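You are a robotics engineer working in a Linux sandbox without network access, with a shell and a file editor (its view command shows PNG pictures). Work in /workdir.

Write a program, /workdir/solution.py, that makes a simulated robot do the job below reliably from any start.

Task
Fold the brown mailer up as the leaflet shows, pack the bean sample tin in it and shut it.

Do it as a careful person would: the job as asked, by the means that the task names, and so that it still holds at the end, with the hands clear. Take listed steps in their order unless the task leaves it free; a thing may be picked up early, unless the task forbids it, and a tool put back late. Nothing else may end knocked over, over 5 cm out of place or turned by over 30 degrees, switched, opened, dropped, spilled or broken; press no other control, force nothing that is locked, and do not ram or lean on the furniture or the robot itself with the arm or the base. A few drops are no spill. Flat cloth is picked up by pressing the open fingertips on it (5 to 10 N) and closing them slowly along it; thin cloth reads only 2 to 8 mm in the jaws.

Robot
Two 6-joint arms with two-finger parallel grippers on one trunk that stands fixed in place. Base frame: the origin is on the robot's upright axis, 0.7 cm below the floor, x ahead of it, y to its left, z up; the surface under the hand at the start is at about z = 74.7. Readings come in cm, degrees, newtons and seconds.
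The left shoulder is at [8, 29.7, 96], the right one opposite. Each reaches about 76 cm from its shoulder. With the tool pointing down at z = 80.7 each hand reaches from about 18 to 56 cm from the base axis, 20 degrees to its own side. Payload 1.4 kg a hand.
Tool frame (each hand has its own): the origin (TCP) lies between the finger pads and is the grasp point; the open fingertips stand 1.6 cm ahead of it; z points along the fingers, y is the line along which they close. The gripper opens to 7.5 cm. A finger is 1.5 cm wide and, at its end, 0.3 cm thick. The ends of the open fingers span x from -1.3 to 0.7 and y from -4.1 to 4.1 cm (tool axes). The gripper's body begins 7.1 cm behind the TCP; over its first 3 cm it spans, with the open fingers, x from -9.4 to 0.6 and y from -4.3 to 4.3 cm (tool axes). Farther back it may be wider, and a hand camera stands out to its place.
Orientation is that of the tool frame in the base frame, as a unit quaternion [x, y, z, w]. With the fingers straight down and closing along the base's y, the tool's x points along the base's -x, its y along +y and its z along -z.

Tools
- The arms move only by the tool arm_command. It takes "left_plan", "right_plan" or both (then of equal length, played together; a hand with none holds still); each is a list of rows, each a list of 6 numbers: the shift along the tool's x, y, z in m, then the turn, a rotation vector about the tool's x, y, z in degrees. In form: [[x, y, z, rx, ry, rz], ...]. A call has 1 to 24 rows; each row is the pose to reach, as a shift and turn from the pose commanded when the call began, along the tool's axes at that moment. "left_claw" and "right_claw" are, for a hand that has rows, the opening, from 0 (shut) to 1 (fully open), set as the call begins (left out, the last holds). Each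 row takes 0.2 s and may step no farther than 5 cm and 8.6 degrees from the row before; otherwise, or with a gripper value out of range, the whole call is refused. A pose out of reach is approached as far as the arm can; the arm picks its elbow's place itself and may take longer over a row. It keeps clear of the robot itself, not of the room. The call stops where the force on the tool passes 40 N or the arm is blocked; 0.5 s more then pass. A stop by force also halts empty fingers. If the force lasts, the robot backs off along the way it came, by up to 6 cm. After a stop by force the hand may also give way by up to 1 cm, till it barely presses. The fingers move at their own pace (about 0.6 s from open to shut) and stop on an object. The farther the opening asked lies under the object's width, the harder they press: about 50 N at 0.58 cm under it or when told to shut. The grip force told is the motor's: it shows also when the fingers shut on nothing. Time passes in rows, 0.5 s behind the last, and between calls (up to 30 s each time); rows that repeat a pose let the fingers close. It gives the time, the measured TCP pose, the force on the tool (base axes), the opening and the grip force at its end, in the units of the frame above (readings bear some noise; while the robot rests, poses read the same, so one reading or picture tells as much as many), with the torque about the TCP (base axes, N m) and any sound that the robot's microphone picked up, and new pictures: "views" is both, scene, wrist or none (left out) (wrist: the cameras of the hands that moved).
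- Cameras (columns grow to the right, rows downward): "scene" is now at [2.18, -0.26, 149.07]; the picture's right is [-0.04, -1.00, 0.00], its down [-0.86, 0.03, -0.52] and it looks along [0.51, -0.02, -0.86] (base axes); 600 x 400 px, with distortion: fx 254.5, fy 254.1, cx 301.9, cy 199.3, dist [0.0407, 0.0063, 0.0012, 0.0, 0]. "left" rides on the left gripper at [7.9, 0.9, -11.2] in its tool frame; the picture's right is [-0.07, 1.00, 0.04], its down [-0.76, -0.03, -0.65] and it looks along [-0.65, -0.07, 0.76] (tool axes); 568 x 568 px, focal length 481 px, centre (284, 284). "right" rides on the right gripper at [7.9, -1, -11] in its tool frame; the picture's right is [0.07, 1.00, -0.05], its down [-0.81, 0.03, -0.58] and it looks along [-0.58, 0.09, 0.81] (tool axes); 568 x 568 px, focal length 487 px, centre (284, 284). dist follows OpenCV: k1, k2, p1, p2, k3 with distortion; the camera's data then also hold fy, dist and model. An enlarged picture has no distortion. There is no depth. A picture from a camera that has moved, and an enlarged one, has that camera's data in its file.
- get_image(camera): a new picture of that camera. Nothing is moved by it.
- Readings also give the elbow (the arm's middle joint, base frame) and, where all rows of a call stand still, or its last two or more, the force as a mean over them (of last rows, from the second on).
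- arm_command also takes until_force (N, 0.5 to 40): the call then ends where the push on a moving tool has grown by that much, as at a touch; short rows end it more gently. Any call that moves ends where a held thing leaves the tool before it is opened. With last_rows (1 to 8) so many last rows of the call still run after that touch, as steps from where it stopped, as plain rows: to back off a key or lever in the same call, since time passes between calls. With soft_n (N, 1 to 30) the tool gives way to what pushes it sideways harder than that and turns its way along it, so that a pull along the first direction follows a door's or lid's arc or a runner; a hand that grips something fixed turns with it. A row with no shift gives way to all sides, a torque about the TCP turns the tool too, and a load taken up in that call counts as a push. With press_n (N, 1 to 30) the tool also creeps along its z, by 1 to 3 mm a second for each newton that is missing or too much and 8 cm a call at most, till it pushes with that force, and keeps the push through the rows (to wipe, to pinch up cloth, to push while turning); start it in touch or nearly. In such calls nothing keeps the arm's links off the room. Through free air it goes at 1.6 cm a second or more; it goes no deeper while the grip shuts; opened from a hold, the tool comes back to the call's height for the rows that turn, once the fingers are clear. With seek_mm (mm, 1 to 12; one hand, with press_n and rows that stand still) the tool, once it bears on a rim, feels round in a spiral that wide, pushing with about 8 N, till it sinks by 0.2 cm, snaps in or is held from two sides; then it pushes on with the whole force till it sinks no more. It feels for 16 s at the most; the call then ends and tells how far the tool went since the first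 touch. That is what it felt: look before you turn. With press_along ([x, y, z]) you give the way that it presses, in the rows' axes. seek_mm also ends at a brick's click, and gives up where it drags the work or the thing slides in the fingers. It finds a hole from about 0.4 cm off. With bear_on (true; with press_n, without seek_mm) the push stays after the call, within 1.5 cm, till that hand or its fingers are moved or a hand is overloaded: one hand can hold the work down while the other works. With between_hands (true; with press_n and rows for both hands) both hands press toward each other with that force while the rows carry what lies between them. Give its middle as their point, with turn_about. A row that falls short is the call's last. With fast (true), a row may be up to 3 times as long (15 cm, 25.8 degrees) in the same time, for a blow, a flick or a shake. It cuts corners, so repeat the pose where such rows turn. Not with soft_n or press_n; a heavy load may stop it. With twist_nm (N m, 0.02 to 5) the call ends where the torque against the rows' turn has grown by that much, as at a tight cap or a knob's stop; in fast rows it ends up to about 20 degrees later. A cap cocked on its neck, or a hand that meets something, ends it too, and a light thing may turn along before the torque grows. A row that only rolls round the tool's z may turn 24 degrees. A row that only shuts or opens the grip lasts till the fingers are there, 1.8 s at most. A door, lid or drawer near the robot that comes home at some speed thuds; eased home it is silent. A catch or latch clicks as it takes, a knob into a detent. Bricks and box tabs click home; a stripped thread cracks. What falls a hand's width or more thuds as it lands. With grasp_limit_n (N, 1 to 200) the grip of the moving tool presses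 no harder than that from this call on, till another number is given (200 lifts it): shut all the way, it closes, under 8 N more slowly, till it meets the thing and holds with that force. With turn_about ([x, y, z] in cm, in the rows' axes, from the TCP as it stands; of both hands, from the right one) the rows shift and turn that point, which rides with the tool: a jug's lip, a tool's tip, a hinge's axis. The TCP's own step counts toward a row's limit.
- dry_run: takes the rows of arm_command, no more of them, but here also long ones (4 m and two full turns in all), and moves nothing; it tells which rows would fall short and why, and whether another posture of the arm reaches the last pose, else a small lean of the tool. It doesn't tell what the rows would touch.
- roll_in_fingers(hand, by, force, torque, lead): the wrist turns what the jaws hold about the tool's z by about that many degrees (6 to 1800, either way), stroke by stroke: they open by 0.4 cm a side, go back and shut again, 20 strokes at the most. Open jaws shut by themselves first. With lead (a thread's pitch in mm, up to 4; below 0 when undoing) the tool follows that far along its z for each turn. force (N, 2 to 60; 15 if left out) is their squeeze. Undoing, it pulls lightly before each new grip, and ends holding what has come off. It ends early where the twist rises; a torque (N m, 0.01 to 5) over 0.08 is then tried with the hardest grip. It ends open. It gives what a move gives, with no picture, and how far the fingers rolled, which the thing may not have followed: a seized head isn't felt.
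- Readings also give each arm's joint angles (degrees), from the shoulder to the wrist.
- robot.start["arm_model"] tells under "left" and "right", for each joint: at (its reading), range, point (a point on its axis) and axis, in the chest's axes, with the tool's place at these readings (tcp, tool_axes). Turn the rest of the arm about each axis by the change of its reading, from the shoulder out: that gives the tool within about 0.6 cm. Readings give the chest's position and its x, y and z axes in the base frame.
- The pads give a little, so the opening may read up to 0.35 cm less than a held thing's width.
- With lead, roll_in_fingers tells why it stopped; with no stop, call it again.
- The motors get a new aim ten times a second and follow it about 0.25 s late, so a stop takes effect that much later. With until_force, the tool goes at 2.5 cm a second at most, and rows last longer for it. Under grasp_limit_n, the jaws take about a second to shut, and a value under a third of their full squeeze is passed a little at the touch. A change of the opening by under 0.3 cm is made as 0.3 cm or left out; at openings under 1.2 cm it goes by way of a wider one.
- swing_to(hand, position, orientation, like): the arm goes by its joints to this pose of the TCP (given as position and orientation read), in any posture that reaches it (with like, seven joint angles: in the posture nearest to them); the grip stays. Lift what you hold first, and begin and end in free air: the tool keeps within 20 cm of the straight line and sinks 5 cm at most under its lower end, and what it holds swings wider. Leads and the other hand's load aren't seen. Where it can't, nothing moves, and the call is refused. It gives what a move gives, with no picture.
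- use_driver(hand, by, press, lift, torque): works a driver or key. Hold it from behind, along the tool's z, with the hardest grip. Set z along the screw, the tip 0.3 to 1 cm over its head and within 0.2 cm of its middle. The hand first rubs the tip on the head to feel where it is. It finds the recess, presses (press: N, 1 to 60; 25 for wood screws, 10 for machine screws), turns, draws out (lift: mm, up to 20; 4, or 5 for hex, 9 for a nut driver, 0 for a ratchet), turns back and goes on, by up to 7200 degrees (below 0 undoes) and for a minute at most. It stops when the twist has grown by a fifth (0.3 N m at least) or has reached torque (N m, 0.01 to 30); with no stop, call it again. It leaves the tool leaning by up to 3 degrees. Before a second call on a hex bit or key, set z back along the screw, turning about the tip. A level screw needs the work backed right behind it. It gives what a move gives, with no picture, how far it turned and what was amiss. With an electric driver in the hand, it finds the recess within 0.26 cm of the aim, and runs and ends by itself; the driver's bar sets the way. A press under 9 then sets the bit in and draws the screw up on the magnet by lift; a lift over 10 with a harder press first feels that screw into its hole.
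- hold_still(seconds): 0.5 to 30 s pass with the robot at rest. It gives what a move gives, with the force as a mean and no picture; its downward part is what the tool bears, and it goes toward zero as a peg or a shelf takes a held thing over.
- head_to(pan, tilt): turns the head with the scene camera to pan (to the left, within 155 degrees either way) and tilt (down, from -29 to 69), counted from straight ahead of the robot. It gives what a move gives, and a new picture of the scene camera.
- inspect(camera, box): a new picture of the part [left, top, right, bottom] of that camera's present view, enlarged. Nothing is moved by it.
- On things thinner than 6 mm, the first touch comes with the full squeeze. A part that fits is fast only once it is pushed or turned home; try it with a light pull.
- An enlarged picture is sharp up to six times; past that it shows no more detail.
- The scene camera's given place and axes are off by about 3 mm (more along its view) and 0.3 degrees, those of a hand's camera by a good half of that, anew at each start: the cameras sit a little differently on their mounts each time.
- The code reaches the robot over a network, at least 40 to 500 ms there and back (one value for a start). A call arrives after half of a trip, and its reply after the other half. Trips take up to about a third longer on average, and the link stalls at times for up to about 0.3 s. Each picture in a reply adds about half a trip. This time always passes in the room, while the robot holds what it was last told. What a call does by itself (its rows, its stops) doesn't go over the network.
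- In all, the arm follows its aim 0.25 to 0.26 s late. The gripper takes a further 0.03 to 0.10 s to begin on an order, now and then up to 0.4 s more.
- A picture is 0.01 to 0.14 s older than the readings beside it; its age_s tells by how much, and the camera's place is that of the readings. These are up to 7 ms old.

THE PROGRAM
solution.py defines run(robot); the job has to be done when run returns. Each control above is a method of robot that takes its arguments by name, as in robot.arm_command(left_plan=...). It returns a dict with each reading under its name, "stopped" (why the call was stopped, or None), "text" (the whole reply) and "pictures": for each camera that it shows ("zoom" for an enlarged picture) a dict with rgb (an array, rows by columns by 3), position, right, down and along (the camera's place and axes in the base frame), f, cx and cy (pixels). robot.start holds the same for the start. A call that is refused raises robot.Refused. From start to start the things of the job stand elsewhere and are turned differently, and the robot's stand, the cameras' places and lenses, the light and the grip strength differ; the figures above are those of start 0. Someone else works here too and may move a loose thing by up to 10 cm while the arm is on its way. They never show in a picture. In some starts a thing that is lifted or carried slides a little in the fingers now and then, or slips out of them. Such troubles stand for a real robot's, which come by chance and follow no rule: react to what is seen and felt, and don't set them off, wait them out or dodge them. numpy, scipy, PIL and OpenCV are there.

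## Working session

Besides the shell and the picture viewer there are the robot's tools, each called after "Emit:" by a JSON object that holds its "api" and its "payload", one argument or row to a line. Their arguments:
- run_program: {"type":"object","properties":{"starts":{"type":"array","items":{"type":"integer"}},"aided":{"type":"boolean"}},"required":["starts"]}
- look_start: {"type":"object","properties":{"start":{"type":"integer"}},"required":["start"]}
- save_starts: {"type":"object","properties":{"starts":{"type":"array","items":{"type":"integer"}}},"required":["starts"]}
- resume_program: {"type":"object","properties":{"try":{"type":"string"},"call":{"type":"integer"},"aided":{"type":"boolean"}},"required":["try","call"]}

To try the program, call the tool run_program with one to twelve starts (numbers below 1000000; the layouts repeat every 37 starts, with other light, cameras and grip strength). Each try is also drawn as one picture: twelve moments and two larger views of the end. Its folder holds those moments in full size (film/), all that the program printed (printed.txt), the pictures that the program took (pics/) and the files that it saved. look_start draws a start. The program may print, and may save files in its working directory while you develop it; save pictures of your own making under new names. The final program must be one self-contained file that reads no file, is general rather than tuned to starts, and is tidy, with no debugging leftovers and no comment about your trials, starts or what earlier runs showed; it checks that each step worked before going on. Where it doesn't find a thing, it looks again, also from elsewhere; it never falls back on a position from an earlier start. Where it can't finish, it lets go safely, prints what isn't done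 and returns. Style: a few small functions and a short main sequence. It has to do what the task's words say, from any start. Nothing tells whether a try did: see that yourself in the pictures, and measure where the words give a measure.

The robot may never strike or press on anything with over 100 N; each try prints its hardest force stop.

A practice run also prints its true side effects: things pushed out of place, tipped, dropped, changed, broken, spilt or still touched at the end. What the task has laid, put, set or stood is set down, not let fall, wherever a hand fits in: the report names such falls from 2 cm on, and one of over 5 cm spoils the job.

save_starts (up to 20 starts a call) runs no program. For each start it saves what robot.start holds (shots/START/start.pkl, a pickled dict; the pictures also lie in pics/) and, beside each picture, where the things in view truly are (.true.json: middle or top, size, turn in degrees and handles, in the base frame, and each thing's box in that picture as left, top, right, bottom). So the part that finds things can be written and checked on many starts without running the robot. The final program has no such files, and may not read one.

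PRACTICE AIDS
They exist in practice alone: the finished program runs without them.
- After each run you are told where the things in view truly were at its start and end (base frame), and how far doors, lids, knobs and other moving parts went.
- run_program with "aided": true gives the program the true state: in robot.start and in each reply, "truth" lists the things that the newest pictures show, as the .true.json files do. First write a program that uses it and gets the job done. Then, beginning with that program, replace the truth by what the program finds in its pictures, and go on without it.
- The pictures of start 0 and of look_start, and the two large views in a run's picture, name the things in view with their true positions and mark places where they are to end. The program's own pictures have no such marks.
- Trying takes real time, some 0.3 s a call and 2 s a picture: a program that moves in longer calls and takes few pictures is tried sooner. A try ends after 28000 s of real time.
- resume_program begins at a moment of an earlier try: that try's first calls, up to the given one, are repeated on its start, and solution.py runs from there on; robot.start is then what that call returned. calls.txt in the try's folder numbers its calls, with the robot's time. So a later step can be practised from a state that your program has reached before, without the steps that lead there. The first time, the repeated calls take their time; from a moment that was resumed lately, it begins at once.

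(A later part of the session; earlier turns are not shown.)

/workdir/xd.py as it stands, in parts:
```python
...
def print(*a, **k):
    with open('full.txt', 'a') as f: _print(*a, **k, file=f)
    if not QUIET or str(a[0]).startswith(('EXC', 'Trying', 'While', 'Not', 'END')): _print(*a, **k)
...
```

Emit:
{"api": "run_program", "payload": {
  "starts": [1,2,5,7,8,10],
  "aided": true
}}

```text
start 1: the program ran to its end; ended at 785 s after 323 calls; force stops 0; side effects: roast box left side is still touched; picture: runs/097_start1/film.png
truly, at the start (base frame, cm): brown mailer middle [41.1, 19.9, 73.4], turned -22.0 degrees; bean sample tin middle [69.8, 0.4, 75.0], turned -65.0 degrees; brown mailer inside top [41.3, 20.3, 73.6], turned -22.0 degrees; brown mailer left outer wall middle [28.2, 25.2, 73.4], turned to 0.0 degrees (shut 90.0, open 0.0); brown mailer left wall top middle [25.0, 26.5, 73.4], turned to 0.0 degrees (shut 90.0, open 0.0); brown mailer left front ear middle [25.0, 16.1, 73.4], turned to -0.0 degrees (shut 90.0, open 0.0); brown mailer left back ear middle [32.3, 34.0, 73.4], turned to 0.0 degrees (shut 90.0, open 0.0); brown mailer left inner wall middle [21.8, 27.8, 73.4], turned to 0.0 degrees (shut 90.0, open 0.0); brown mailer front wall middle [37.4, 10.8, 73.4], turned to 0.0 degrees (shut 90.0, open 0.0); brown mailer back wall middle [44.9, 29.0, 73.4], turned to -0.0 degrees (shut 90.0, open 0.0); brown mailer left lid wing middle [37.4, 42.6, 73.4], turned to 0.0 degrees (shut 90.0, open 0.0); brown mailer right front ear middle [49.9, 5.8, 73.4], turned to -0.0 degrees (shut 90.0, open 0.0); brown mailer lid middle [48.5, 37.9, 73.4], turned to -0.0 degrees (shut 90.0, open 0.0); brown mailer right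 outer wall middle [54.1, 14.6, 73.4], turned to 0.0 degrees (shut 90.0, open 0.0); brown mailer right back ear middle [57.3, 23.7, 73.4], turned to 0.0 degrees (shut 90.0, open 0.0); brown mailer right wall top middle [57.3, 13.2, 73.4], turned to 0.0 degrees (shut 90.0, open 0.0)
truly, at the end (base frame, cm): brown mailer middle [23.3, 47.6, 94.6], turned -49.0 degrees; brown mailer left wall top middle [16.9, 54.7, 109.2], turned to 0.4 degrees (shut 90.0, open 0.0); brown mailer left outer wall middle [18.2, 53.2, 106.3], turned to -3.4 degrees (shut 90.0, open 0.0); brown mailer left inner wall middle [15.5, 56.1, 112.0], turned to 0.0 degrees (shut 90.0, open 0.0); brown mailer left back ear middle [24.6, 58.7, 105.7], turned to -1.3 degrees (shut 90.0, open 0.0); brown mailer back wall middle [29.5, 53.3, 94.4], turned to 66.8 degrees (shut 90.0, open 0.0); brown mailer lid middle [38.4, 53.4, 98.0], turned to 1.0 degrees (shut 90.0, open 0.0); brown mailer tuck flap middle [47.0, 53.5, 101.6], turned to 0.1 degrees (shut 90.0, open 0.0); brown mailer right outer wall middle [28.3, 41.9, 82.7], turned to 1.7 degrees (shut 90.0, open 0.0); brown mailer right back ear middle [34.1, 48.0, 82.9], turned to -1.2 degrees (shut 90.0, open 0.0); brown mailer right lid wing middle [42.8, 48.6, 87.9], turned to 1.5 degrees (shut 90.0, open 0.0); brown mailer right wall top middle [29.6, 40.5, 79.8], turned to 0.5 degrees (shut 90.0, open 0.0); brown mailer right inner wall middle [31.0, 39.1, 77.0], turned to 0.3 degrees (shut 90.0, open 0.0)
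truly, parts that move: brown mailer left outer wall turns from 90 (shut) to 0 (open) degrees: 0 at the start, -3.4 to 1.9 on the way, -3.4 at the end; brown mailer left wall top turns from 90 (shut) to 0 (open) degrees: 0 at the start, -0.1 to 0.4 on the way, 0.4 at the end; brown mailer left front ear turns from 90 (shut) to 0 (open) degrees: -0 at the start, -0 to 67.7 on the way, 29.3 at the end; brown mailer left back ear turns from 90 (shut) to 0 (open) degrees: 0 at the start, -1.8 to 0.2 on the way, -1.3 at the end; brown mailer left inner wall turns from 90 (shut) to 0 (open) degrees: 0 at the start, 0 to 0 on the way, 0 at the end; brown mailer front wall turns from 90 (shut) to 0 (open) degrees: 0 at the start, 0 to 68.2 on the way, 38.9 at the end; brown mailer back wall turns from 90 (shut) to 0 (open) degrees: -0 at the start, -0 to 83.5 on the way, 66.8 at the end; brown mailer left lid wing turns from 90 (shut) to 0 (open) degrees: 0 at the start, 0 to 0.1 on the way, 0.1 at the end
EXC KeyError('dev stop at fold the back') [('main', 1884), ('raise_walls', 1697), ('fold', 1670), ('ensure', 1642), ('begin', 1837)]
END 760s

start 2: the program ran to its end; ended at 774 s after 315 calls; force stops 0; side effects: roast box left side is still touched; picture: runs/097_start2/film.png
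truly, at the start (base frame, cm): brown mailer middle [27.5, 22.9, 74.2], turned -75.0 degrees; bean sample tin middle [63.4, 22.1, 75.8], turned 79.0 degrees; brown mailer inside top [27.9, 23.0, 74.4], turned -75.0 degrees; brown mailer right inner wall middle [33.0, 2.7, 74.2], turned to 0.0 degrees (shut 90.0, open 0.0); brown mailer right wall top middle [32.1, 6.0, 74.2], turned to 0.0 degrees (shut 90.0, open 0.0); brown mailer right front ear middle [21.7, 7.4, 74.2], turned to -0.0 degrees (shut 90.0, open 0.0); brown mailer right outer wall middle [31.2, 9.4, 74.2], turned to 0.0 degrees (shut 90.0, open 0.0); brown mailer left outer wall middle [23.9, 36.4, 74.2], turned to 0.0 degrees (shut 90.0, open 0.0); brown mailer left back ear middle [33.3, 38.5, 74.2], turned to 0.0 degrees (shut 90.0, open 0.0); brown mailer left wall top middle [22.9, 39.8, 74.2], turned to 0.0 degrees (shut 90.0, open 0.0); brown mailer left inner wall middle [22.0, 43.1, 74.2], turned to 0.0 degrees (shut 90.0, open 0.0); brown mailer right back ear middle [40.4, 12.4, 74.2], turned to 0.0 degrees (shut 90.0, open 0.0); brown mailer front wall middle [18.1, 20.3, 74.2], turned to 0.0 degrees (shut 90.0, open 0.0); brown mailer left lid wing middle [43.3, 39.7, 74.2], turned to 0.0 degrees (shut 90.0, open 0.0); brown mailer back wall middle [37.0, 25.5, 74.2], turned to -0.0 degrees (shut 90.0, open 0.0); brown mailer lid middle [46.3, 28.0, 74.2], turned to -0.0 degrees (shut 90.0, open 0.0)
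truly, at the end (base frame, cm): brown mailer middle [22.8, 44.4, 94.6], turned -65.0 degrees; bean sample tin middle [70.6, -12.7, 75.8], turned 80.0 degrees; brown mailer left outer wall middle [18.9, 52.4, 105.4], turned to -4.4 degrees (shut 90.0, open 0.0); brown mailer left wall top middle [17.8, 54.5, 108.0], turned to 1.1 degrees (shut 90.0, open 0.0); brown mailer left inner wall middle [16.8, 56.5, 110.6], turned to 0.7 degrees (shut 90.0, open 0.0); brown mailer left back ear middle [26.1, 56.6, 104.2], turned to -1.1 degrees (shut 90.0, open 0.0); brown mailer left lid wing middle [35.6, 54.8, 106.9], turned to 0.1 degrees (shut 90.0, open 0.0); brown mailer back wall middle [29.8, 48.9, 93.7], turned to 67.1 degrees (shut 90.0, open 0.0); brown mailer lid middle [38.7, 48.0, 97.3], turned to 0.9 degrees (shut 90.0, open 0.0); brown mailer right outer wall middle [26.5, 36.5, 83.7], turned to 1.5 degrees (shut 90.0, open 0.0); brown mailer tuck flap middle [47.2, 47.1, 100.9], turned to 0.0 degrees (shut 90.0, open 0.0); brown mailer right front ear middle [22.1, 29.6, 87.8], turned to 0.4 degrees (shut 90.0, open 0.0); brown mailer right lid wing middle [42.0, 41.2, 88.0], turned to 1.4 degrees (shut 90.0, open 0.0); brown mailer right wall top middle [27.5, 34.5, 81.0], turned to 0.4 degrees (shut 90.0, open 0.0); brown mailer right inner wall middle [28.5, 32.5, 78.4], turned to 0.3 degrees (shut 90.0, open 0.0); leaflet middle [43.8, 64.9, 87.4], turned -28.0 degrees
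truly, parts that move: brown mailer right inner wall turns from 90 (shut) to 0 (open) degrees: 0 at the start, 0 to 0.3 on the way, 0.3 at the end; brown mailer right wall top turns from 90 (shut) to 0 (open) degrees: 0 at the start, 0 to 0.4 on the way, 0.4 at the end; brown mailer right front ear turns from 90 (shut) to 0 (open) degrees: -0 at the start, -0 to 0.5 on the way, 0.4 at the end; brown mailer right outer wall turns from 90 (shut) to 0 (open) degrees: 0 at the start, 0 to 2.6 on the way, 1.5 at the end; brown mailer left outer wall turns from 90 (shut) to 0 (open) degrees: 0 at the start, -4.8 to 3.3 on the way, -4.4 at the end; brown mailer left back ear turns from 90 (shut) to 0 (open) degrees: 0 at the start, -3 to 0.4 on the way, -1.1 at the end; brown mailer left wall top turns from 90 (shut) to 0 (open) degrees: 0 at the start, 0 to 1.1 on the way, 1.1 at the end; brown mailer left inner wall turns from 90 (shut) to 0 (open) degrees: 0 at the start, 0 to 0.7 on the way, 0.7 at the end
EXC KeyError('dev stop at fold the back') [('main', 1884), ('raise_walls', 1697), ('fold', 1670), ('ensure', 1642), ('begin', 1837)]
END 744s

start 5: the program ran to its end; ended at 856 s after 337 calls; force stops 0; side effects: none; picture: runs/097_start5/film.png
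truly, at the start (base frame, cm): brown mailer middle [30.5, 7.9, 73.7], turned -46.0 degrees; bean sample tin middle [61.6, -13.5, 75.2], turned -175.0 degrees; brown mailer inside top [30.7, 8.2, 73.8], turned -46.0 degrees; brown mailer left back ear middle [28.1, 24.4, 73.7], turned to 0.0 degrees (shut 90.0, open 0.0); brown mailer left outer wall middle [20.8, 18.0, 73.7], turned to 0.0 degrees (shut 90.0, open 0.0); brown mailer back wall middle [37.5, 14.7, 73.7], turned to -0.0 degrees (shut 90.0, open 0.0); brown mailer left wall top middle [18.4, 20.6, 73.7], turned to 0.0 degrees (shut 90.0, open 0.0); brown mailer left inner wall middle [16.0, 23.0, 73.7], turned to 0.0 degrees (shut 90.0, open 0.0); brown mailer left lid wing middle [36.3, 30.2, 73.7], turned to 0.0 degrees (shut 90.0, open 0.0); brown mailer lid middle [44.5, 21.4, 73.7], turned to -0.0 degrees (shut 90.0, open 0.0); brown mailer front wall middle [23.4, 1.2, 73.7], turned to 0.0 degrees (shut 90.0, open 0.0); brown mailer right back ear middle [46.8, 4.9, 73.7], turned to 0.0 degrees (shut 90.0, open 0.0); brown mailer right outer wall middle [40.1, -2.2, 73.7], turned to 0.0 degrees (shut 90.0, open 0.0); brown mailer tuck flap middle [51.2, 27.8, 73.7], turned to -0.0 degrees (shut 90.0, open 0.0); brown mailer right lid wing middle [53.0, 12.8, 73.7], turned to 0.0 degrees (shut 90.0, open 0.0); brown mailer right wall top middle [42.5, -4.7, 73.7], turned to 0.0 degrees (shut 90.0, open 0.0)
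truly, at the end (base frame, cm): brown mailer middle [40.5, 2.9, 73.7], turned -96.0 degrees; bean sample tin middle [56.2, -26.9, 75.2], turned -177.0 degrees; brown mailer inside top [40.9, 2.9, 73.8], turned -96.0 degrees
truly, parts that move: brown mailer left back ear turns from 90 (shut) to 0 (open) degrees: 0 at the start, -0.1 to 0.1 on the way, -0.1 at the end; brown mailer left outer wall turns from 90 (shut) to 0 (open) degrees: 0 at the start, 0 to 0.7 on the way, 0 at the end; brown mailer back wall turns from 90 (shut) to 0 (open) degrees: -0 at the start, -0 to 81.8 on the way, 26.7 at the end; brown mailer left wall top turns from 90 (shut) to 0 (open) degrees: 0 at the start, 0 to 0 on the way, 0 at the end; brown mailer left inner wall turns from 90 (shut) to 0 (open) degrees: 0 at the start, 0 to 0 on the way, 0 at the end; brown mailer left lid wing turns from 90 (shut) to 0 (open) degrees: 0 at the start, 0 to 9.4 on the way, -0 at the end; brown mailer lid turns from 90 (shut) to 0 (open) degrees: -0 at the start, -0.8 to 1.8 on the way, -0.8 at the end; brown mailer front wall turns from 90 (shut) to 0 (open) degrees: 0 at the start, 0 to 76.8 on the way, 39.5 at the end
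EXC KeyError('dev stop at fold the back') [('main', 1884), ('raise_walls', 1697), ('fold', 1670), ('ensure', 1642), ('begin', 1837)]
END 812s

start 7: the program ran to its end; ended at 627 s after 260 calls; force stops 0; side effects: none; picture: runs/097_start7/film.png
truly, at the start (base frame, cm): brown mailer middle [33.2, 15.4, 73.5], turned -83.0 degrees; bean sample tin middle [50.2, -12.4, 75.0], turned -62.0 degrees; brown mailer inside top [33.6, 15.5, 73.6], turned -83.0 degrees; brown mailer left outer wall middle [31.6, 29.3, 73.5], turned to 0.0 degrees (shut 90.0, open 0.0); brown mailer left back ear middle [41.2, 30.0, 73.5], turned to 0.0 degrees (shut 90.0, open 0.0); brown mailer left wall top middle [31.2, 32.8, 73.5], turned to 0.0 degrees (shut 90.0, open 0.0); brown mailer left inner wall middle [30.7, 36.2, 73.5], turned to 0.0 degrees (shut 90.0, open 0.0); brown mailer back wall middle [43.0, 16.6, 73.5], turned to -0.0 degrees (shut 90.0, open 0.0); brown mailer left front ear middle [22.0, 27.7, 73.5], turned to -0.0 degrees (shut 90.0, open 0.0); brown mailer left lid wing middle [51.3, 29.7, 73.5], turned to 0.0 degrees (shut 90.0, open 0.0); brown mailer front wall middle [23.5, 14.3, 73.5], turned to 0.0 degrees (shut 90.0, open 0.0); brown mailer lid middle [52.5, 17.7, 73.5], turned to -0.0 degrees (shut 90.0, open 0.0); brown mailer right back ear middle [44.4, 3.2, 73.5], turned to 0.0 degrees (shut 90.0, open 0.0); brown mailer right outer wall middle [34.9, 1.5, 73.5], turned to 0.0 degrees (shut 90.0, open 0.0); brown mailer tuck flap middle [61.7, 18.8, 73.5], turned to -0.0 degrees (shut 90.0, open 0.0); brown mailer right lid wing middle [54.1, 5.8, 73.5], turned to 0.0 degrees (shut 90.0, open 0.0)
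truly, at the end (base frame, cm): brown mailer middle [24.5, 67.3, 76.3], turned -2.0 degrees; bean sample tin middle [56.4, -28.5, 75.0], turned -62.0 degrees; brown mailer front wall middle [24.3, 61.0, 82.2], turned to 60.2 degrees (shut 90.0, open 0.0); brown mailer right front ear middle [37.8, 60.6, 82.1], turned to -1.2 degrees (shut 90.0, open 0.0); brown mailer right outer wall middle [38.5, 66.9, 76.3], turned to 0.5 degrees (shut 90.0, open 0.0); brown mailer right wall top middle [42.0, 66.8, 76.4], turned to 1.2 degrees (shut 90.0, open 0.0); brown mailer back wall middle [24.8, 76.5, 73.5], turned to 25.0 degrees (shut 90.0, open 0.0); brown mailer right inner wall middle [45.4, 66.8, 76.5], turned to 1.3 degrees (shut 90.0, open 0.0)
truly, parts that move: brown mailer left outer wall turns from 90 (shut) to 0 (open) degrees: 0 at the start, -11.1 to 0.6 on the way, 0.6 at the end; brown mailer left back ear turns from 90 (shut) to 0 (open) degrees: 0 at the start, 0 to 0.2 on the way, 0.2 at the end; brown mailer left wall top turns from 90 (shut) to 0 (open) degrees: 0 at the start, 0 to 4.1 on the way, 0.8 at the end; brown mailer left inner wall turns from 90 (shut) to 0 (open) degrees: 0 at the start, 0 to 3.6 on the way, 0.9 at the end; brown mailer back wall turns from 90 (shut) to 0 (open) degrees: -0 at the start, -0 to 81.6 on the way, 25 at the end; brown mailer left front ear turns from 90 (shut) to 0 (open) degrees: -0 at the start, -0 to 73.1 on the way, 34.6 at the end; brown mailer left lid wing turns from 90 (shut) to 0 (open) degrees: 0 at the start, 0 to 0.2 on the way, 0.2 at the end; brown mailer front wall turns from 90 (shut) to 0 (open) degrees: 0 at the start, 0 to 105.7 on the way, 60.2 at the end
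Trying to fold the back: the right hand was stopped
Trying to fold the back: the right hand finds no free way
EXC KeyError('dev stop at fold the back') [('main', 1884), ('raise_walls', 1697), ('fold', 1670), ('ensure', 1642), ('begin', 1837)]
END 646s

start 8: the program ran to its end; ended at 1723 s after 638 calls; force stops 0; side effects: none; picture: runs/097_start8/film.png
truly, at the start (base frame, cm): brown mailer middle [32.1, 0.8, 73.3], turned -41.0 degrees; bean sample tin middle [55.7, -23.4, 74.9], turned -167.0 degrees; brown mailer inside top [32.3, 1.1, 73.5], turned -41.0 degrees; brown mailer left outer wall middle [21.6, 10.1, 73.3], turned to 0.0 degrees (shut 90.0, open 0.0); brown mailer left wall top middle [18.9, 12.4, 73.3], turned to 0.0 degrees (shut 90.0, open 0.0); brown mailer left back ear middle [28.3, 17.0, 73.3], turned to 0.0 degrees (shut 90.0, open 0.0); brown mailer left inner wall middle [16.4, 14.6, 73.3], turned to 0.0 degrees (shut 90.0, open 0.0); brown mailer back wall middle [38.6, 8.2, 73.3], turned to -0.0 degrees (shut 90.0, open 0.0); brown mailer front wall middle [25.6, -6.5, 73.3], turned to 0.0 degrees (shut 90.0, open 0.0); brown mailer left lid wing middle [36.0, 23.5, 73.3], turned to 0.0 degrees (shut 90.0, open 0.0); brown mailer lid middle [44.9, 15.4, 73.3], turned to -0.0 degrees (shut 90.0, open 0.0); brown mailer right outer wall middle [42.6, -8.4, 73.3], turned to 0.0 degrees (shut 90.0, open 0.0); brown mailer right back ear middle [48.6, -0.8, 73.3], turned to 0.0 degrees (shut 90.0, open 0.0); brown mailer right front ear middle [35.8, -15.4, 73.3], turned to -0.0 degrees (shut 90.0, open 0.0); brown mailer right wall top middle [45.2, -10.7, 73.3], turned to 0.0 degrees (shut 90.0, open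 0.0); brown mailer right lid wing middle [54.1, 7.6, 73.3], turned to 0.0 degrees (shut 90.0, open 0.0)
truly, at the end (base frame, cm): brown mailer middle [42.7, 1.3, 73.3], turned -89.0 degrees; bean sample tin middle [67.4, -18.2, 74.9], turned -171.0 degrees; brown mailer inside top [43.1, 1.3, 73.5], turned -89.0 degrees
truly, parts that move: brown mailer left outer wall turns from 90 (shut) to 0 (open) degrees: 0 at the start, -0.1 to 90.5 on the way, 89.6 at the end; brown mailer left wall top turns from 90 (shut) to 0 (open) degrees: 0 at the start, -0.1 to 101.8 on the way, 90.7 at the end; brown mailer left back ear turns from 90 (shut) to 0 (open) degrees: 0 at the start, -4.9 to 169 on the way, 89.6 at the end; brown mailer left inner wall turns from 90 (shut) to 0 (open) degrees: 0 at the start, -0.4 to 109 on the way, 88.6 at the end; brown mailer back wall turns from 90 (shut) to 0 (open) degrees: -0 at the start, -0 to 92 on the way, 89.1 at the end; brown mailer front wall turns from 90 (shut) to 0 (open) degrees: 0 at the start, 0 to 92 on the way, 89.9 at the end; brown mailer left lid wing turns from 90 (shut) to 0 (open) degrees: 0 at the start, -1.4 to 0.1 on the way, -1.2 at the end; brown mailer lid turns from 90 (shut) to 0 (open) degrees: -0 at the start, -22 to 7.5 on the way, -7.8 at the end
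Trying to turn the blank to face the robot: a hand was stopped while it slid something
Trying to fold the left back ear: the left hand finds no free way
Trying to fold the left back ear: the left hand finds no free way
EXC Failed('the tin was not found') [('main', 1884), ('pack', 1753), ('find_tin', 838)]
END 2147s

start 10: the program ran to its end; ended at 225 s after 99 calls; force stops 21, the hardest at 65 N; side effects: green bench is still touched; picture: runs/097_start10/film.png
truly, at the start (base frame, cm): brown mailer middle [43.0, 7.8, 73.7], turned -48.0 degrees; bean sample tin middle [70.7, 3.5, 75.3], turned 148.0 degrees; brown mailer inside top [43.3, 8.1, 73.9], turned -48.0 degrees; brown mailer left wall top middle [31.2, 20.8, 73.7], turned to 0.0 degrees (shut 90.0, open 0.0); brown mailer left inner wall middle [28.9, 23.3, 73.7], turned to 0.0 degrees (shut 90.0, open 0.0); brown mailer left outer wall middle [33.6, 18.2, 73.7], turned to 0.0 degrees (shut 90.0, open 0.0); brown mailer left back ear middle [41.1, 24.3, 73.7], turned to 0.0 degrees (shut 90.0, open 0.0); brown mailer left front ear middle [26.8, 11.3, 73.7], turned to -0.0 degrees (shut 90.0, open 0.0); brown mailer front wall middle [35.8, 1.3, 73.7], turned to 0.0 degrees (shut 90.0, open 0.0); brown mailer left lid wing middle [49.4, 30.0, 73.7], turned to 0.0 degrees (shut 90.0, open 0.0); brown mailer right front ear middle [44.9, -8.6, 73.7], turned to -0.0 degrees (shut 90.0, open 0.0); brown mailer back wall middle [50.3, 14.4, 73.7], turned to -0.0 degrees (shut 90.0, open 0.0); brown mailer lid middle [57.4, 20.9, 73.7], turned to -0.0 degrees (shut 90.0, open 0.0); brown mailer right outer wall middle [52.4, -2.5, 73.7], turned to 0.0 degrees (shut 90.0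, open 0.0); brown mailer right wall top middle [54.7, -5.1, 73.7], turned to 0.0 degrees (shut 90.0, open 0.0); brown mailer right inner wall middle [57.1, -7.6, 73.7], turned to 0.0 degrees (shut 90.0, open 0.0)
truly, at the end (base frame, cm): brown mailer middle [44.2, 4.0, 73.8], turned -54.0 degrees; bean sample tin middle [72.5, -7.4, 75.3], turned 179.0 degrees; brown mailer right inner wall middle [56.4, -13.0, 73.8], turned to 0.0 degrees (shut 90.0, open 0.0); brown mailer right wall top middle [54.4, -10.2, 73.8], turned to 0.0 degrees (shut 90.0, open 0.0); brown mailer right back ear middle [59.9, -1.3, 73.8], turned to 0.0 degrees (shut 90.0, open 0.0); brown mailer right outer wall middle [52.4, -7.4, 73.8], turned to -0.0 degrees (shut 90.0, open 0.0); brown mailer right lid wing middle [67.2, 5.6, 73.8], turned to -0.0 degrees (shut 90.0, open 0.0); brown mailer back wall middle [52.2, 9.7, 73.8], turned to 0.0 degrees (shut 90.0, open 0.0); brown mailer lid middle [60.0, 15.3, 73.8], turned to 0.0 degrees (shut 90.0, open 0.0); brown mailer tuck flap middle [67.5, 20.8, 73.8], turned to 0.0 degrees (shut 90.0, open 0.0); brown mailer left lid wing middle [53.1, 25.2, 73.8], turned to 0.0 degrees (shut 90.0, open 0.0); brown mailer left back ear middle [44.2, 20.6, 73.8], turned to 0.0 degrees (shut 90.0, open 0.0); brown mailer left outer wall middle [36.0, 15.3, 73.8], turned to -0.0 degrees (shut 90.0, open 0.0)
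truly, parts that move: brown mailer left wall top turns from 90 (shut) to 0 (open) degrees: 0 at the start, 0 to 0 on the way, 0 at the end; brown mailer left inner wall turns from 90 (shut) to 0 (open) degrees: 0 at the start, 0 to 0 on the way, 0 at the end; brown mailer left outer wall turns from 90 (shut) to 0 (open) degrees: 0 at the start, 0 to 0 on the way, -0 at the end; brown mailer left back ear turns from 90 (shut) to 0 (open) degrees: 0 at the start, 0 to 0 on the way, 0 at the end; brown mailer left front ear turns from 90 (shut) to 0 (open) degrees: -0 at the start, -0 to -0 on the way, -0 at the end; brown mailer front wall turns from 90 (shut) to 0 (open) degrees: 0 at the start, 0 to 0 on the way, -0 at the end; brown mailer left lid wing turns from 90 (shut) to 0 (open) degrees: 0 at the start, 0 to 0 on the way, 0 at the end; brown mailer right front ear turns from 90 (shut) to 0 (open) degrees: -0 at the start, -0 to -0 on the way, 0 at the end
Trying to slide the tin aside: a hand was stopped while it slid something
While letting go: the right hand was stopped on its way
While letting go: the right hand was stopped on its way
While letting go: the right hand was stopped on its way
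Trying to slide the tin aside: a hand was stopped while it slid something
While letting go: the right hand was stopped on its way
While letting go: the right hand was stopped on its way
While letting go: the right hand was stopped on its way
Trying to slide the tin aside: a hand was stopped while it slid something
While letting go: the right hand was stopped on its way
While letting go: the right hand was stopped on its way
While letting go: the right hand was stopped on its way
EXC Failed('could not slide the tin aside') [('main', 1884), ('make_room', 1682), ('ensure', 1651)]
END 160s
```

```bash
cd /workdir; for s in 1 2; do echo "=== $s"; grep -h "^station" runs/097_start$s/full.txt; W=150 ./ft 097 $s; done
```

```text
=== 1
station [ 42.    9.   73.3 -90. ] blank [ 41.4  20.1  73.3 -22. ] tin [ 70.1   0.9  73.3 115.5] edge 48 21
bias [.4 .3 -.1 .1]
## 203 left front ear 359s
 hold [2 -2] [-.3 .2 -1] [.4 -.9 -.3] -24 1.0
0 4 8 11 15 18 22 26 29 33 37 42 45 50 54 60 225 pried LfrontE=30 
 LOOK 0 moved [0 -.1 0] 
## 231 front 439s
 hold [2 0] [-.3 -.2 -1] [1 0 -.3] -24 1.0
 237 under l tip [-10.6 -11.3 .2] err [-1 0 .2] m35 front=4 LfrontE=59 
 246 lifted l tip [-9.9 -8.8 3.8] err [-.3 .5 -.2] m18 MOVED [.3 -.8 0 0] front=68 LfrontE=67 
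 LOOK 1 moved [.3 -.8 0] front=34 LfrontE=37 
## 253 back 514s
 hold [8.5 10] [-.7 -.2 -.7] [.7 -.2 -.7] -18 .1
 260 around l tip [-4.4 -9.6 1.8] err [-.4 -.2 -.1] m13 
 261 pinched .22 l tip [-3.9 -8 2.8] err [.1 .1 .2] m16 MOVED [0 0 .1 .2] tilt 1 front=58 
 268 top l tip [-4.3 6.2 16] err [-.3 .1 -.1] m2 MOVED [6.2 .1 6.8 -.8] tilt 84 front=22 back=84 Router=3 RbackE=-3 
 LIMIT left [10.3 57.7 42.2 89.8 43.5 -74.5]
 LOOK 2 moved [4.7 12.3 -6] front=39 back=31 RbackE=0 LfrontE=29 
## 280 back 629s
 drag [42 9 73.3 -90] [-7 0 .3] [14 0 .3] 20
 LOOK 3 moved [-5.9 -10.1 2.9] Router=0 
 plan lid [5.5 2.2 1.7 1.3 1 .7 .3 .3 .3 .3] [(75, 15, -60), (75, 0, -60), (60, -15, -60)]
 hold [-15 0] [.5 .6 -.5] [.5 -.8 -.5] -26 1.0
 315 top r tip [12 -2.9 8.5] err [0 .2 -0] m27 back=72 lid=7 Rwing=7 
 LOOK 4 moved [-17.7 37.9 52.1] back=67 lid=1 Rwing=2 Louter=-3 
=== 2
station [ 41.   10.   74.5 -90. ] blank [ 27.6  22.9  74.5 -75.1] tin [63.4 21.9 74.5 78.2] edge 58 17
bias [0 0 .2 -.2]
## 201 left front ear 351s
 hold [2 -2] [-.3 .2 -1] [.4 -.9 -.3] -24 1.0
-2 5 9 13 17 22 28 33 39 47 55 70 218 pried LfrontE=36 
 LOOK 0 moved [0 0 .1] 
## 223 front 423s
 hold [0 0] [-.3 -.2 -1] [-.8 -.5 .3] -19 .2
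 229 under l tip [-10.7 -11.6 .1] err [-1.1 -.3 .1] m36 LfrontE=59 
 238 lifted l tip [-9.8 -8.7 4] err [-.2 .5 -0] m17 MOVED [0 -.5 -.1 1.8] front=76 LfrontE=69 
 LOOK 1 moved [0 -.5 1.9] front=38 LfrontE=37 
## 245 back 498s
 hold [8.5 10] [-.7 -.2 -.7] [.7 -.2 -.7] -18 .1
 252 around l tip [-4.8 -9 2] err [0 0 -.1] m6 
 253 pinched .20 l tip [-4.8 -7.9 2.7] err [0 .3 .1] m8 MOVED [.1 0 0 0] tilt 1 front=59 
 260 top l tip [-5 5.8 16] err [-.2 -.3 -.1] m3 MOVED [5.9 .3 6.7 -.8] tilt 82 front=25 back=82 
 LOOK 2 moved [1.6 4.1 -9.6] front=38 back=30 LfrontE=28 
## 272 back 612s
 drag [41 10 74.5 -90] [-7 0 .3] [7 0 .3] 19
 LOOK 3 moved [-2.7 -3.5 3.9] 
 plan lid [5.5 1.8 1.6 1.3 1 .4 .3 .3 .3 .3] [(75, 15, -60), (75, 0, -60), (60, -15, -60)]
 hold [-15 0] [.5 .6 -.5] [.7 -.7 -.2] -26 1.0
 307 top r tip [12.2 -2.9 8.4] err [.2 .2 -.2] m27 back=85 lid=8 Rwing=7 LbackE=-3 
 LOOK 4 moved [-17.1 34.4 37.5] back=67 lid=1 Rwing=2 Louter=-4 
```

```bash
cd /workdir && for s in 5 7; do echo "=== $s"; grep -h "^station" runs/097_start$s/full.txt; W=150 ./ft 097 $s "fold the back"; done
```

```text
=== 5
station [ 41.    2.   73.6 -90. ] blank [ 30.3   8.3  73.6 -46.1] tin [ 61.4 -13.   73.6   4.8] edge 40 12
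## 267 back 556s
 hold [6 10] [-.7 -.2 -.7] [.7 -.2 -.7] -18 .2
 274 around l tip [-4.4 -9 2.1] err [.3 .2 .1] m18 
 275 pinched .23 l tip [-4.4 -8 2.9] err [.4 .1 .3] m20 MOVED [0 0 .1 .5] tilt 1 front=58 
 282 top l tip [-4.6 5.9 15.9] err [.2 -.2 -.3] m6 MOVED [5.9 .2 6.6 -.8] tilt 82 front=24 back=82 
 LOOK 2 moved [.8 12.5 -20.5] front=40 back=30 LfrontE=11 
## 294 back 678s
 drag [41 2 73.6 -90] [-7 0 .3] [14 0 .3] 26
 LOOK 3 moved [-1.8 -10.8 13.9] 
 plan lid [8.2 7 4.4 2.4 1.8 1.1 .5 .5 .4 .3] [(75, 45, 60), (60, 15, 20), (45, 0, 0)]
 hold [16.5 0] [-.7 .2 -.7] [-.4 -.9 .1] -26 1.0
 329 top l tip [-12 -3.2 8.5] err [0 -.1 -0] m42 back=27 
 LOOK 4 moved [0 0 -0] 
=== 7
station [ 41.   -2.   73.8 -90. ] blank [ 33.1  15.2  73.8 -83.1] tin [ 50.1 -12.4  73.8 118.5] edge 12 13
## 231 back 460s
 hold [8.5 10] [-.3 -.2 -1] [-1 0 .3] -18 -.3
 238 around l tip [-4.7 -9.6 1.7] err [.1 .1 0] m22 
 239 pinched .21 l tip [-4.4 -8.2 2.9] err [.4 -.1 .3] m24 MOVED [0 -.1 .1 .4] tilt 1 front=58 
 246 top l tip [-4.7 6.2 16.2] err [.1 .1 .1] m9 MOVED [6.1 .4 6.6 -1.7] tilt 82 front=24 back=82 
 LIMIT right [4.7 70.3 26.4 97 74.9 93]
 >> right hand : row 6 (row 6: joint 4 at its end (1 is at the shoulder); short by .7 c
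Trying to back: the right hand was stopped
 LOOK 2 moved [-22.9 57.9 150.3] back=33 
## 255 back 564s
 drag [18 44.4 73.8 32.2] [0 0 .3] [-21 0 .3] -93
Trying to back: the right hand finds no free way
 LOOK 3 moved [6.2 11.2 -64.4] front=60 back=25 LfrontE=35 
```

```bash
cd /workdir && ls runs/097_start5/film runs/097_start1/film | tr '\n' ' '; sed -n '280,295p' runs/097_start5/calls.txt | tr '\n' ' '; echo; W=150 ./ft 071 13 "fold the back" "hold the front" | head -30; python3 - <<'EOF'
import cv2,glob,numpy as np
f=sorted(glob.glob('/workdir/runs/097_start1/film/*'))[-1]
a=cv2.imread(f);print(a.shape)
a=cv2.imread('/workdir/runs/097_start1/film.png');print(a.shape)
cv2.imwrite('/workdir/pics/a.png',a[int(a.shape[0]*.58):])
EOF
```

```text
runs/097_start1/film: 00_0s.png 01_32s.png 02_75s.png 03_115s.png 04_166s.png 05_227s.png 06_276s.png 07_351s.png 08_491s.png 09_610s.png 10_725s.png 11_785s.png  runs/097_start5/film: 00_0s.png 01_31s.png 02_79s.png 03_130s.png 04_183s.png 05_250s.png 06_297s.png 07_389s.png 08_539s.png 09_675s.png 10_794s.png 11_856s.png 280 683.7 s arm_command 281 685.6 s arm_command 282 687.5 s arm_command 283 690.3 s arm_command 284 693.0 s arm_command 285 695.5 s arm_command 286 701.1 s arm_command 287 702.6 s arm_command 288 704.7 s arm_command 289 710.3 s arm_command 290 712.0 s arm_command 291 714.3 s arm_command 292 720.0 s arm_command 293 722.7 s arm_command 294 722.9 s inspect 295 730.3 s arm_command 
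## 229 back 389s
 hold [6 10] [-.7 -.2 -.7] [.7 -.2 -.7] -18 .2
 236 around l tip [-6.5 -9.7 1.6] err [.1 0 -.1] m22 
 237 pinched .21 l tip [-6.2 -8.1 2.9] err [.4 0 .3] m24 front=59 
 244 top l tip [-6.7 6.5 16.6] err [-.2 .4 .4] m0 MOVED [6.1 .4 6.7 -.4] tilt 84 front=22 back=83 
 LOOK 2 moved [.2 0 -.9] front=40 back=32 
## 256 back 500s
 plan lid [3.9 2.2 2.1 1.9 .9 .5 .4 .4 .3 .3] [(75, 15, -60), (60, 0, -40), (45, 0, -40)]
 hold [-16.5 0] [.7 .2 -.7] [-.2 -.9 -.4] -26 1.0
 272 top r tip [12 -2.8 8.5] err [0 .4 .1] m43 back=87 lid=7 Rwing=6 
 LOOK 3 moved [-.1 -.1 -.1] back=71 lid=1 Rwing=2 
## 279 hold the front wall upright 567s
(400, 640, 3)
(1000, 1280, 3)
```

View /workdir/pics/a.png

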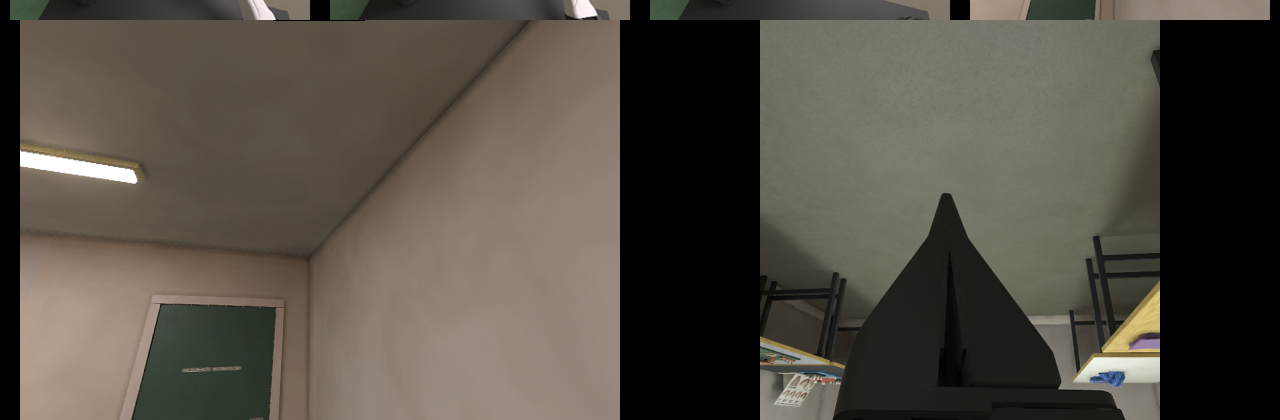

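```bash
cd /workdir && W=150 ./ft 097 8 "^station" | grep -v "notch\|around\|upright\| up [lr]\|creased" ; W=150 ./ft 097 10 "^station" | head -12
```

```text
station [41 0 73.4 -90] blank [32.4 .6 73.4 -41.6] tin [55.8 -23.5 73.4 13] edge 36 14
## 48 turn the blank to face the robot 82s
 drag [35.8 .4 73.4 -76.5] [-7 9.5 .3] [14 0 .3] 27
 >> left hand : row 7 (row 7: the arm would meet the robot's body; short by .8 cm and 2
Trying to turn the blank to face the robot: a hand was stopped while it slid something
 >> left hand : row 1 (row 1: the arm would meet the robot's body; short by 1.1 cm and 2
## 65 turn the blank to face the robot 118s
 drag [38.3 1 73.4 -87.4] [-7 9.5 .3] [14 0 .3] 27
## 84 turn the blank to face the robot 170s
 drag [41 0 73.4 -90] [-14 0 .3] [7 9.5 .3] 27
## 103 turn the blank to face the robot 217s
 drag [41 0 73.4 -90] [-7 9.5 .3] [14 0 .3] 27
 calibrated left 11 11
 calibrated right 11 11
bias [.2 -.2 .2 -.2]
## 203 left front ear 386s
 hold [2 -2] [-.3 .2 -1] [0 -1 -.2] -24 1.0
-2 1 2 3 4 4 4 4 4 4 5 11 17 25 34 46 91 226 pried LfrontE=46 
 LOOK 0 moved [0 -.1 .2] 
## 232 front 474s
 hold [0 0] [-.3 -.2 -1] [0 -1 .2] -24 1.0
 237 under l tip [-10.6 -11.6 -0] err [-1 -.3 -0] m34 LfrontE=57 
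 246 lifted l tip [-10 -8.7 4.1] err [-.4 .5 0] m29 MOVED [0 -.3 0 1.6] front=74 LfrontE=69 
 LOOK 1 moved [.1 -.4 1.6] front=37 LfrontE=47 
## 253 back 551s
 hold [8.5 10] [-.5 -.2 -.9] [.9 -.1 -.5] -18 .1
 261 pinched .24 l tip [-5.5 -8.1 2.7] err [.2 .1 .1] m23 front=59 
 268 top l tip [-5.7 6.4 16.3] err [-.1 .4 .2] m2 MOVED [6.1 .2 6.6 -.5] tilt 84 front=21 back=84 
 LOOK 2 moved [1.3 12.9 -26.3] front=38 back=32 LfrontE=5 
## 280 back 675s
 drag [41 0 73.4 -90] [-7 0 .3] [14 0 .3] 26
 LOOK 3 moved [-2.9 -11.1 20.3] back=15 LfrontE=8 
 plan lid [99 11.1 6.7 2 1.3 1 .7 .3 .3 .3 .2] [(75, 30, -60), (60, 0, -20), (45, -15, -20)]
 hold [-16.5 0] [.7 .2 -.7] [.4 -.9 .1] -26 1.0
 315 top r tip [12.2 -3 8.5] err [.2 .1 -0] m41 back=82 lid=8 Rwing=6 
 LOOK 4 moved [3.8 5.1 4.7] back=69 lid=1 Rwing=2 
## 322 lock the right wall 829s
## 322 right back ear 829s
## 322 hold the front 829s
 drag [41 0 73.4 -90] [-14 0 .4] [7 0 .3] 26
 LOOK 5 moved [-2.5 -5.6 2.1] back=63 
 345 pinched .24 l tip [-6.2 -7.6 3] err [.6 .6 .4] m26 MOVED [.6 -.4 .1 .2] tilt 1 front=57 
 LOOK 6 moved [.8 -.4 .2] 
 plan right back ear [6.8 5.5 3.5 2.1 .9 .5 .5 .4 .3 .2 .2 .1 .5 2.2] [(45, 0, -60), (45, 30, -40), (15, 30, 0)]
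 364 top r tip [6.9 7.1 2.7] err [.2 .2 -.2] m56 front=90 back=54 RbackE=166 
 LOOK 7 moved [0 0 0] RbackE=92 
## 367 right front ear 1013s
 plan right front ear [1.2 .9 .5 .4 .4 .3 .3 .3 .3 .2 .3 .6 1.3 2.9] [(15, 15, 60), (30, 15, 40), (30, -15, 60)]
 384 top r tip [6.8 -5.3 3.1] err [0 -.3 -0] m26 RfrontE=165 
 LOOK 8 moved [0 0 0] RfrontE=92 
## 388 right outer 1116s
 390 under r tip [21.5 -2 1.3] err [.1 0 -.1] m34 MOVED [.5 .2 2.2 .1] tilt 9 front=82 Louter=3 
 392 lowered r tip [21.4 -2.1 1.5] err [.1 .3 .1] m34 front=89 Router=12 Rtop=7 Rinner=6 
 399 top r tip [10.2 -1.9 10.1] err [0 .1 -.2] m41 front=81 Router=90 
 LOOK 9 moved [.1 0 .3] Router=43 Rtop=1 Rinner=1 
## 402 left back ear 1195s
## 402 hold the front 1195s
 LOOK 10 moved [0 0 .1] front=52 
 drag [41 0 73.4 -90] [-21 0 .6] [0 0 .3] 14
 LOOK 11 moved [-1.1 -.4 -.1] Louter=0 
 431 pinched .24 r tip [6.2 -7.2 3.2] err [-.6 .5 .4] m36 MOVED [.5 .3 .2 -.8] tilt 1 front=67 
 LOOK 12 moved [.6 .4 -.8] 
 plan left back ear [17.2 4.6 1.5 .9 .5 .4 .4 .3 .2 .3 .2 .1 .5 2.2] [(75, 0, 20), (45, 15, 20), (30, 30, 20)]
Trying to left back ear: the left hand finds no free way
 LOOK 13 moved [-.1 0 -.2] front=52 
## 439 left back ear 1354s
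## 439 hold the front 1354s
 444 pinched .24 r tip [6.4 -7.2 3] err [-.4 .5 .2] m37 MOVED [.3 .1 .1 -.3] tilt 1 front=68 
 LOOK 14 moved [.4 .1 -.5] 
 plan left back ear [16.7 3.7 2.2 .9 .6 .4 .3 .2 .1 .2 .2 .1 .5 2.2] [(75, 0, 40), (60, 15, 40), (30, 30, 20)]
Trying to left back ear: the left hand finds no free way
 LOOK 15 moved [-.2 0 .5] front=52 
## 452 left back ear 1440s
## 452 hold the front 1440s
 457 pinched .24 r tip [6.3 -6.9 3.3] err [-.5 .7 .5] m38 MOVED [.8 .3 .2 -.6] tilt 2 front=67 Router=40 
 LOOK 16 moved [.8 .3 -.5] 
 plan left back ear [15.7 2.8 2.2 .9 .6 .4 .3 .2 .1 .2 .2 .1 .5 2.2] [(60, 0, 20), (60, 15, 40), (30, 30, 20)]
 >> the left forearm leant on something, up to 12 N
 >> the left forearm leant on something, up to 6 N
 476 top l tip [-6.9 7.3 2.8] err [-.2 .1 -.1] m56 front=90 back=52 LbackE=167 
 LOOK 17 moved [0 0 0] LbackE=93 
## 479 left front ear 1570s
 plan left front ear [1 .6 .4 .4 .4 .3 .3 .3 .3 .2 .3 .3 1.1 2.8] [(15, 15, -60), (30, 15, -40), (15, -15, -60)]
 496 top l tip [-7 -4.9 3.1] err [-.2 .1 -0] m28 LfrontE=163 
 LOOK 18 moved [0 0 .2] LfrontE=93 
## 499 lid 1663s
## 499 hold the ears 1663s
 514 alone l tip [-5.8 -.2 4.1] err [.1 .2 -.4] m22 
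 LOOK 19 moved [0 0 0] 
 plan lid [.2 .1 0 0] [(30, 60, -120), (30, 60, -120), (30, 60, -120), (30, 60, -120)]
 525 top r tip [1 10.9 17] err [0 0 -.2] m61 lid=-22 LbackE=99 LfrontE=97 
 LOOK 20 moved [0 0 0] lid=-9 
## 529 roll 1794s
 543 over r tip [9.8 -2.3 5.8] err [-.3 -.3 -.3] m41 Rtop=68 Rinner=14 
 547 out r tip [14.2 -2.3 4.9] err [-.2 -.3 .2] m41 Router=55 Rtop=106 Rinner=5 
 554 home r tip [8.5 -1.2 5.7] err [-.7 -.2 -.1] m53 Router=89 Rtop=77 Rinner=15 
 555 down r tip [8.7 -1 3.1] err [-.6 -.5 -.4] m62 front=91 back=88 Rtop=98 Rinner=31 
 557 shut .88 r tip [10.3 1.9 1.6] err [-.2 -.6 -.2] m44 MOVED [.1 .1 0 1] Rtop=71 Rinner=110 RfrontE=90 LfrontE=100 
 >> heard: click, click
 559 cycle 1.04 91.2 87.6 90.0 90.9 88.5 clicks 2
 563 off 2.96 91.2 87.7 89.6 90.9 88.5 clicks 2
 LOOK 21 moved [.1 .2 1.2] Rtop=91 Rinner=88 LbackE=93 LfrontE=93 
## 569 lock the left wall 1913s
## 569 left outer 1913s
## 569 hold the side 1913s
 574 pinched .88 r tip [10.3 -1.1 2.5] err [-.2 .2 0] m65 front=90 
 575 side .88 r tip [10.3 -1.3 2.4] err [-.2 0 -.1] m65 
 LOOK 22 moved [0 .3 -.4] 
 579 under l tip [-21.5 -2.1 1] err [-.1 -.1 -.1] m35 MOVED [-.2 .2 3.7 .4] tilt 7 
 581 lowered l tip [-21.1 -1.6 1.4] err [.1 .1 .2] m35 MOVED [0 0 .2 -.3] tilt 1 Louter=11 Ltop=6 Linner=6 
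 588 top l tip [-10.3 -2 10] err [0 0 -.2] m41 MOVED [-.1 0 .2 -.2] tilt 1 Louter=89 
 LOOK 23 moved [-.1 -.1 -.2] Louter=43 Ltop=1 Linner=1 
## 591 roll 2002s
 605 over l tip [-10.1 -2.2 5.4] err [0 -.2 -.7] m36 Ltop=80 Linner=10 
 609 out l tip [-13.6 -2.6 5.1] err [.9 -.6 .4] m36 Louter=68 Ltop=102 Linner=2 LbackE=87 LfrontE=89 
 616 home l tip [-8.9 -1.5 5] err [.3 -.5 -.8] m48 Louter=84 Ltop=94 Linner=10 
 617 down l tip [-9 -1.3 2.8] err [.3 -.8 -.7] m56 Louter=88 Ltop=98 Linner=36 
 619 shut .88 l tip [-10.4 1.8 1.5] err [.1 -.7 -.3] m39 Ltop=71 Linner=109 
 >> heard: click, click
 621 cycle 1.08 89.9 88.9 90.1 90.7 88.6 clicks 4
 625 off 2.96 89.9 ?89.0 89.6 90.7 88.6 clicks 4
 LOOK 24 moved [.1 -.2 -.7] back=89 Ltop=91 Linner=89 
station [42 8 73.7 -90] blank [42.9 8.1 73.7 -47.8] tin [63.6 10.8 73.7 180] edge 48 21
## 48 slide the tin aside 77s
 slide right [63.6 10.8 77.1] [72 -26 77.1] [.7 .2 -.7] 1.0
## 65 slide the tin aside 108s
 slide right [71.4 -.6 77.1] [62 -18 77.1] [.8 .2 -.5] 1.6
 >> stopped in row 19 (right hand): the force on the tool passed its limit at 57 N (the readings are from after the stop); the command
Trying to slide the tin aside: a hand was stopped while it slid something
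 >> stopped in row 3 (right hand): the force on the tool passed its limit at 52 N (the readings are from after the stop); the commande
 >> stopped in row 4 (right hand): the force on the tool passed its limit at 60 N (the readings are from after the stop); the commande
While letting go: the right hand was stopped on its way
 >> stopped in row 6 (right hand): the force on the tool passed its limit at 64 N (the readings are from after the stop); the commande
 >> stopped in row 4 (right hand): the force on the tool passed its limit at 59 N (the readings are from after the stop); the commande
```

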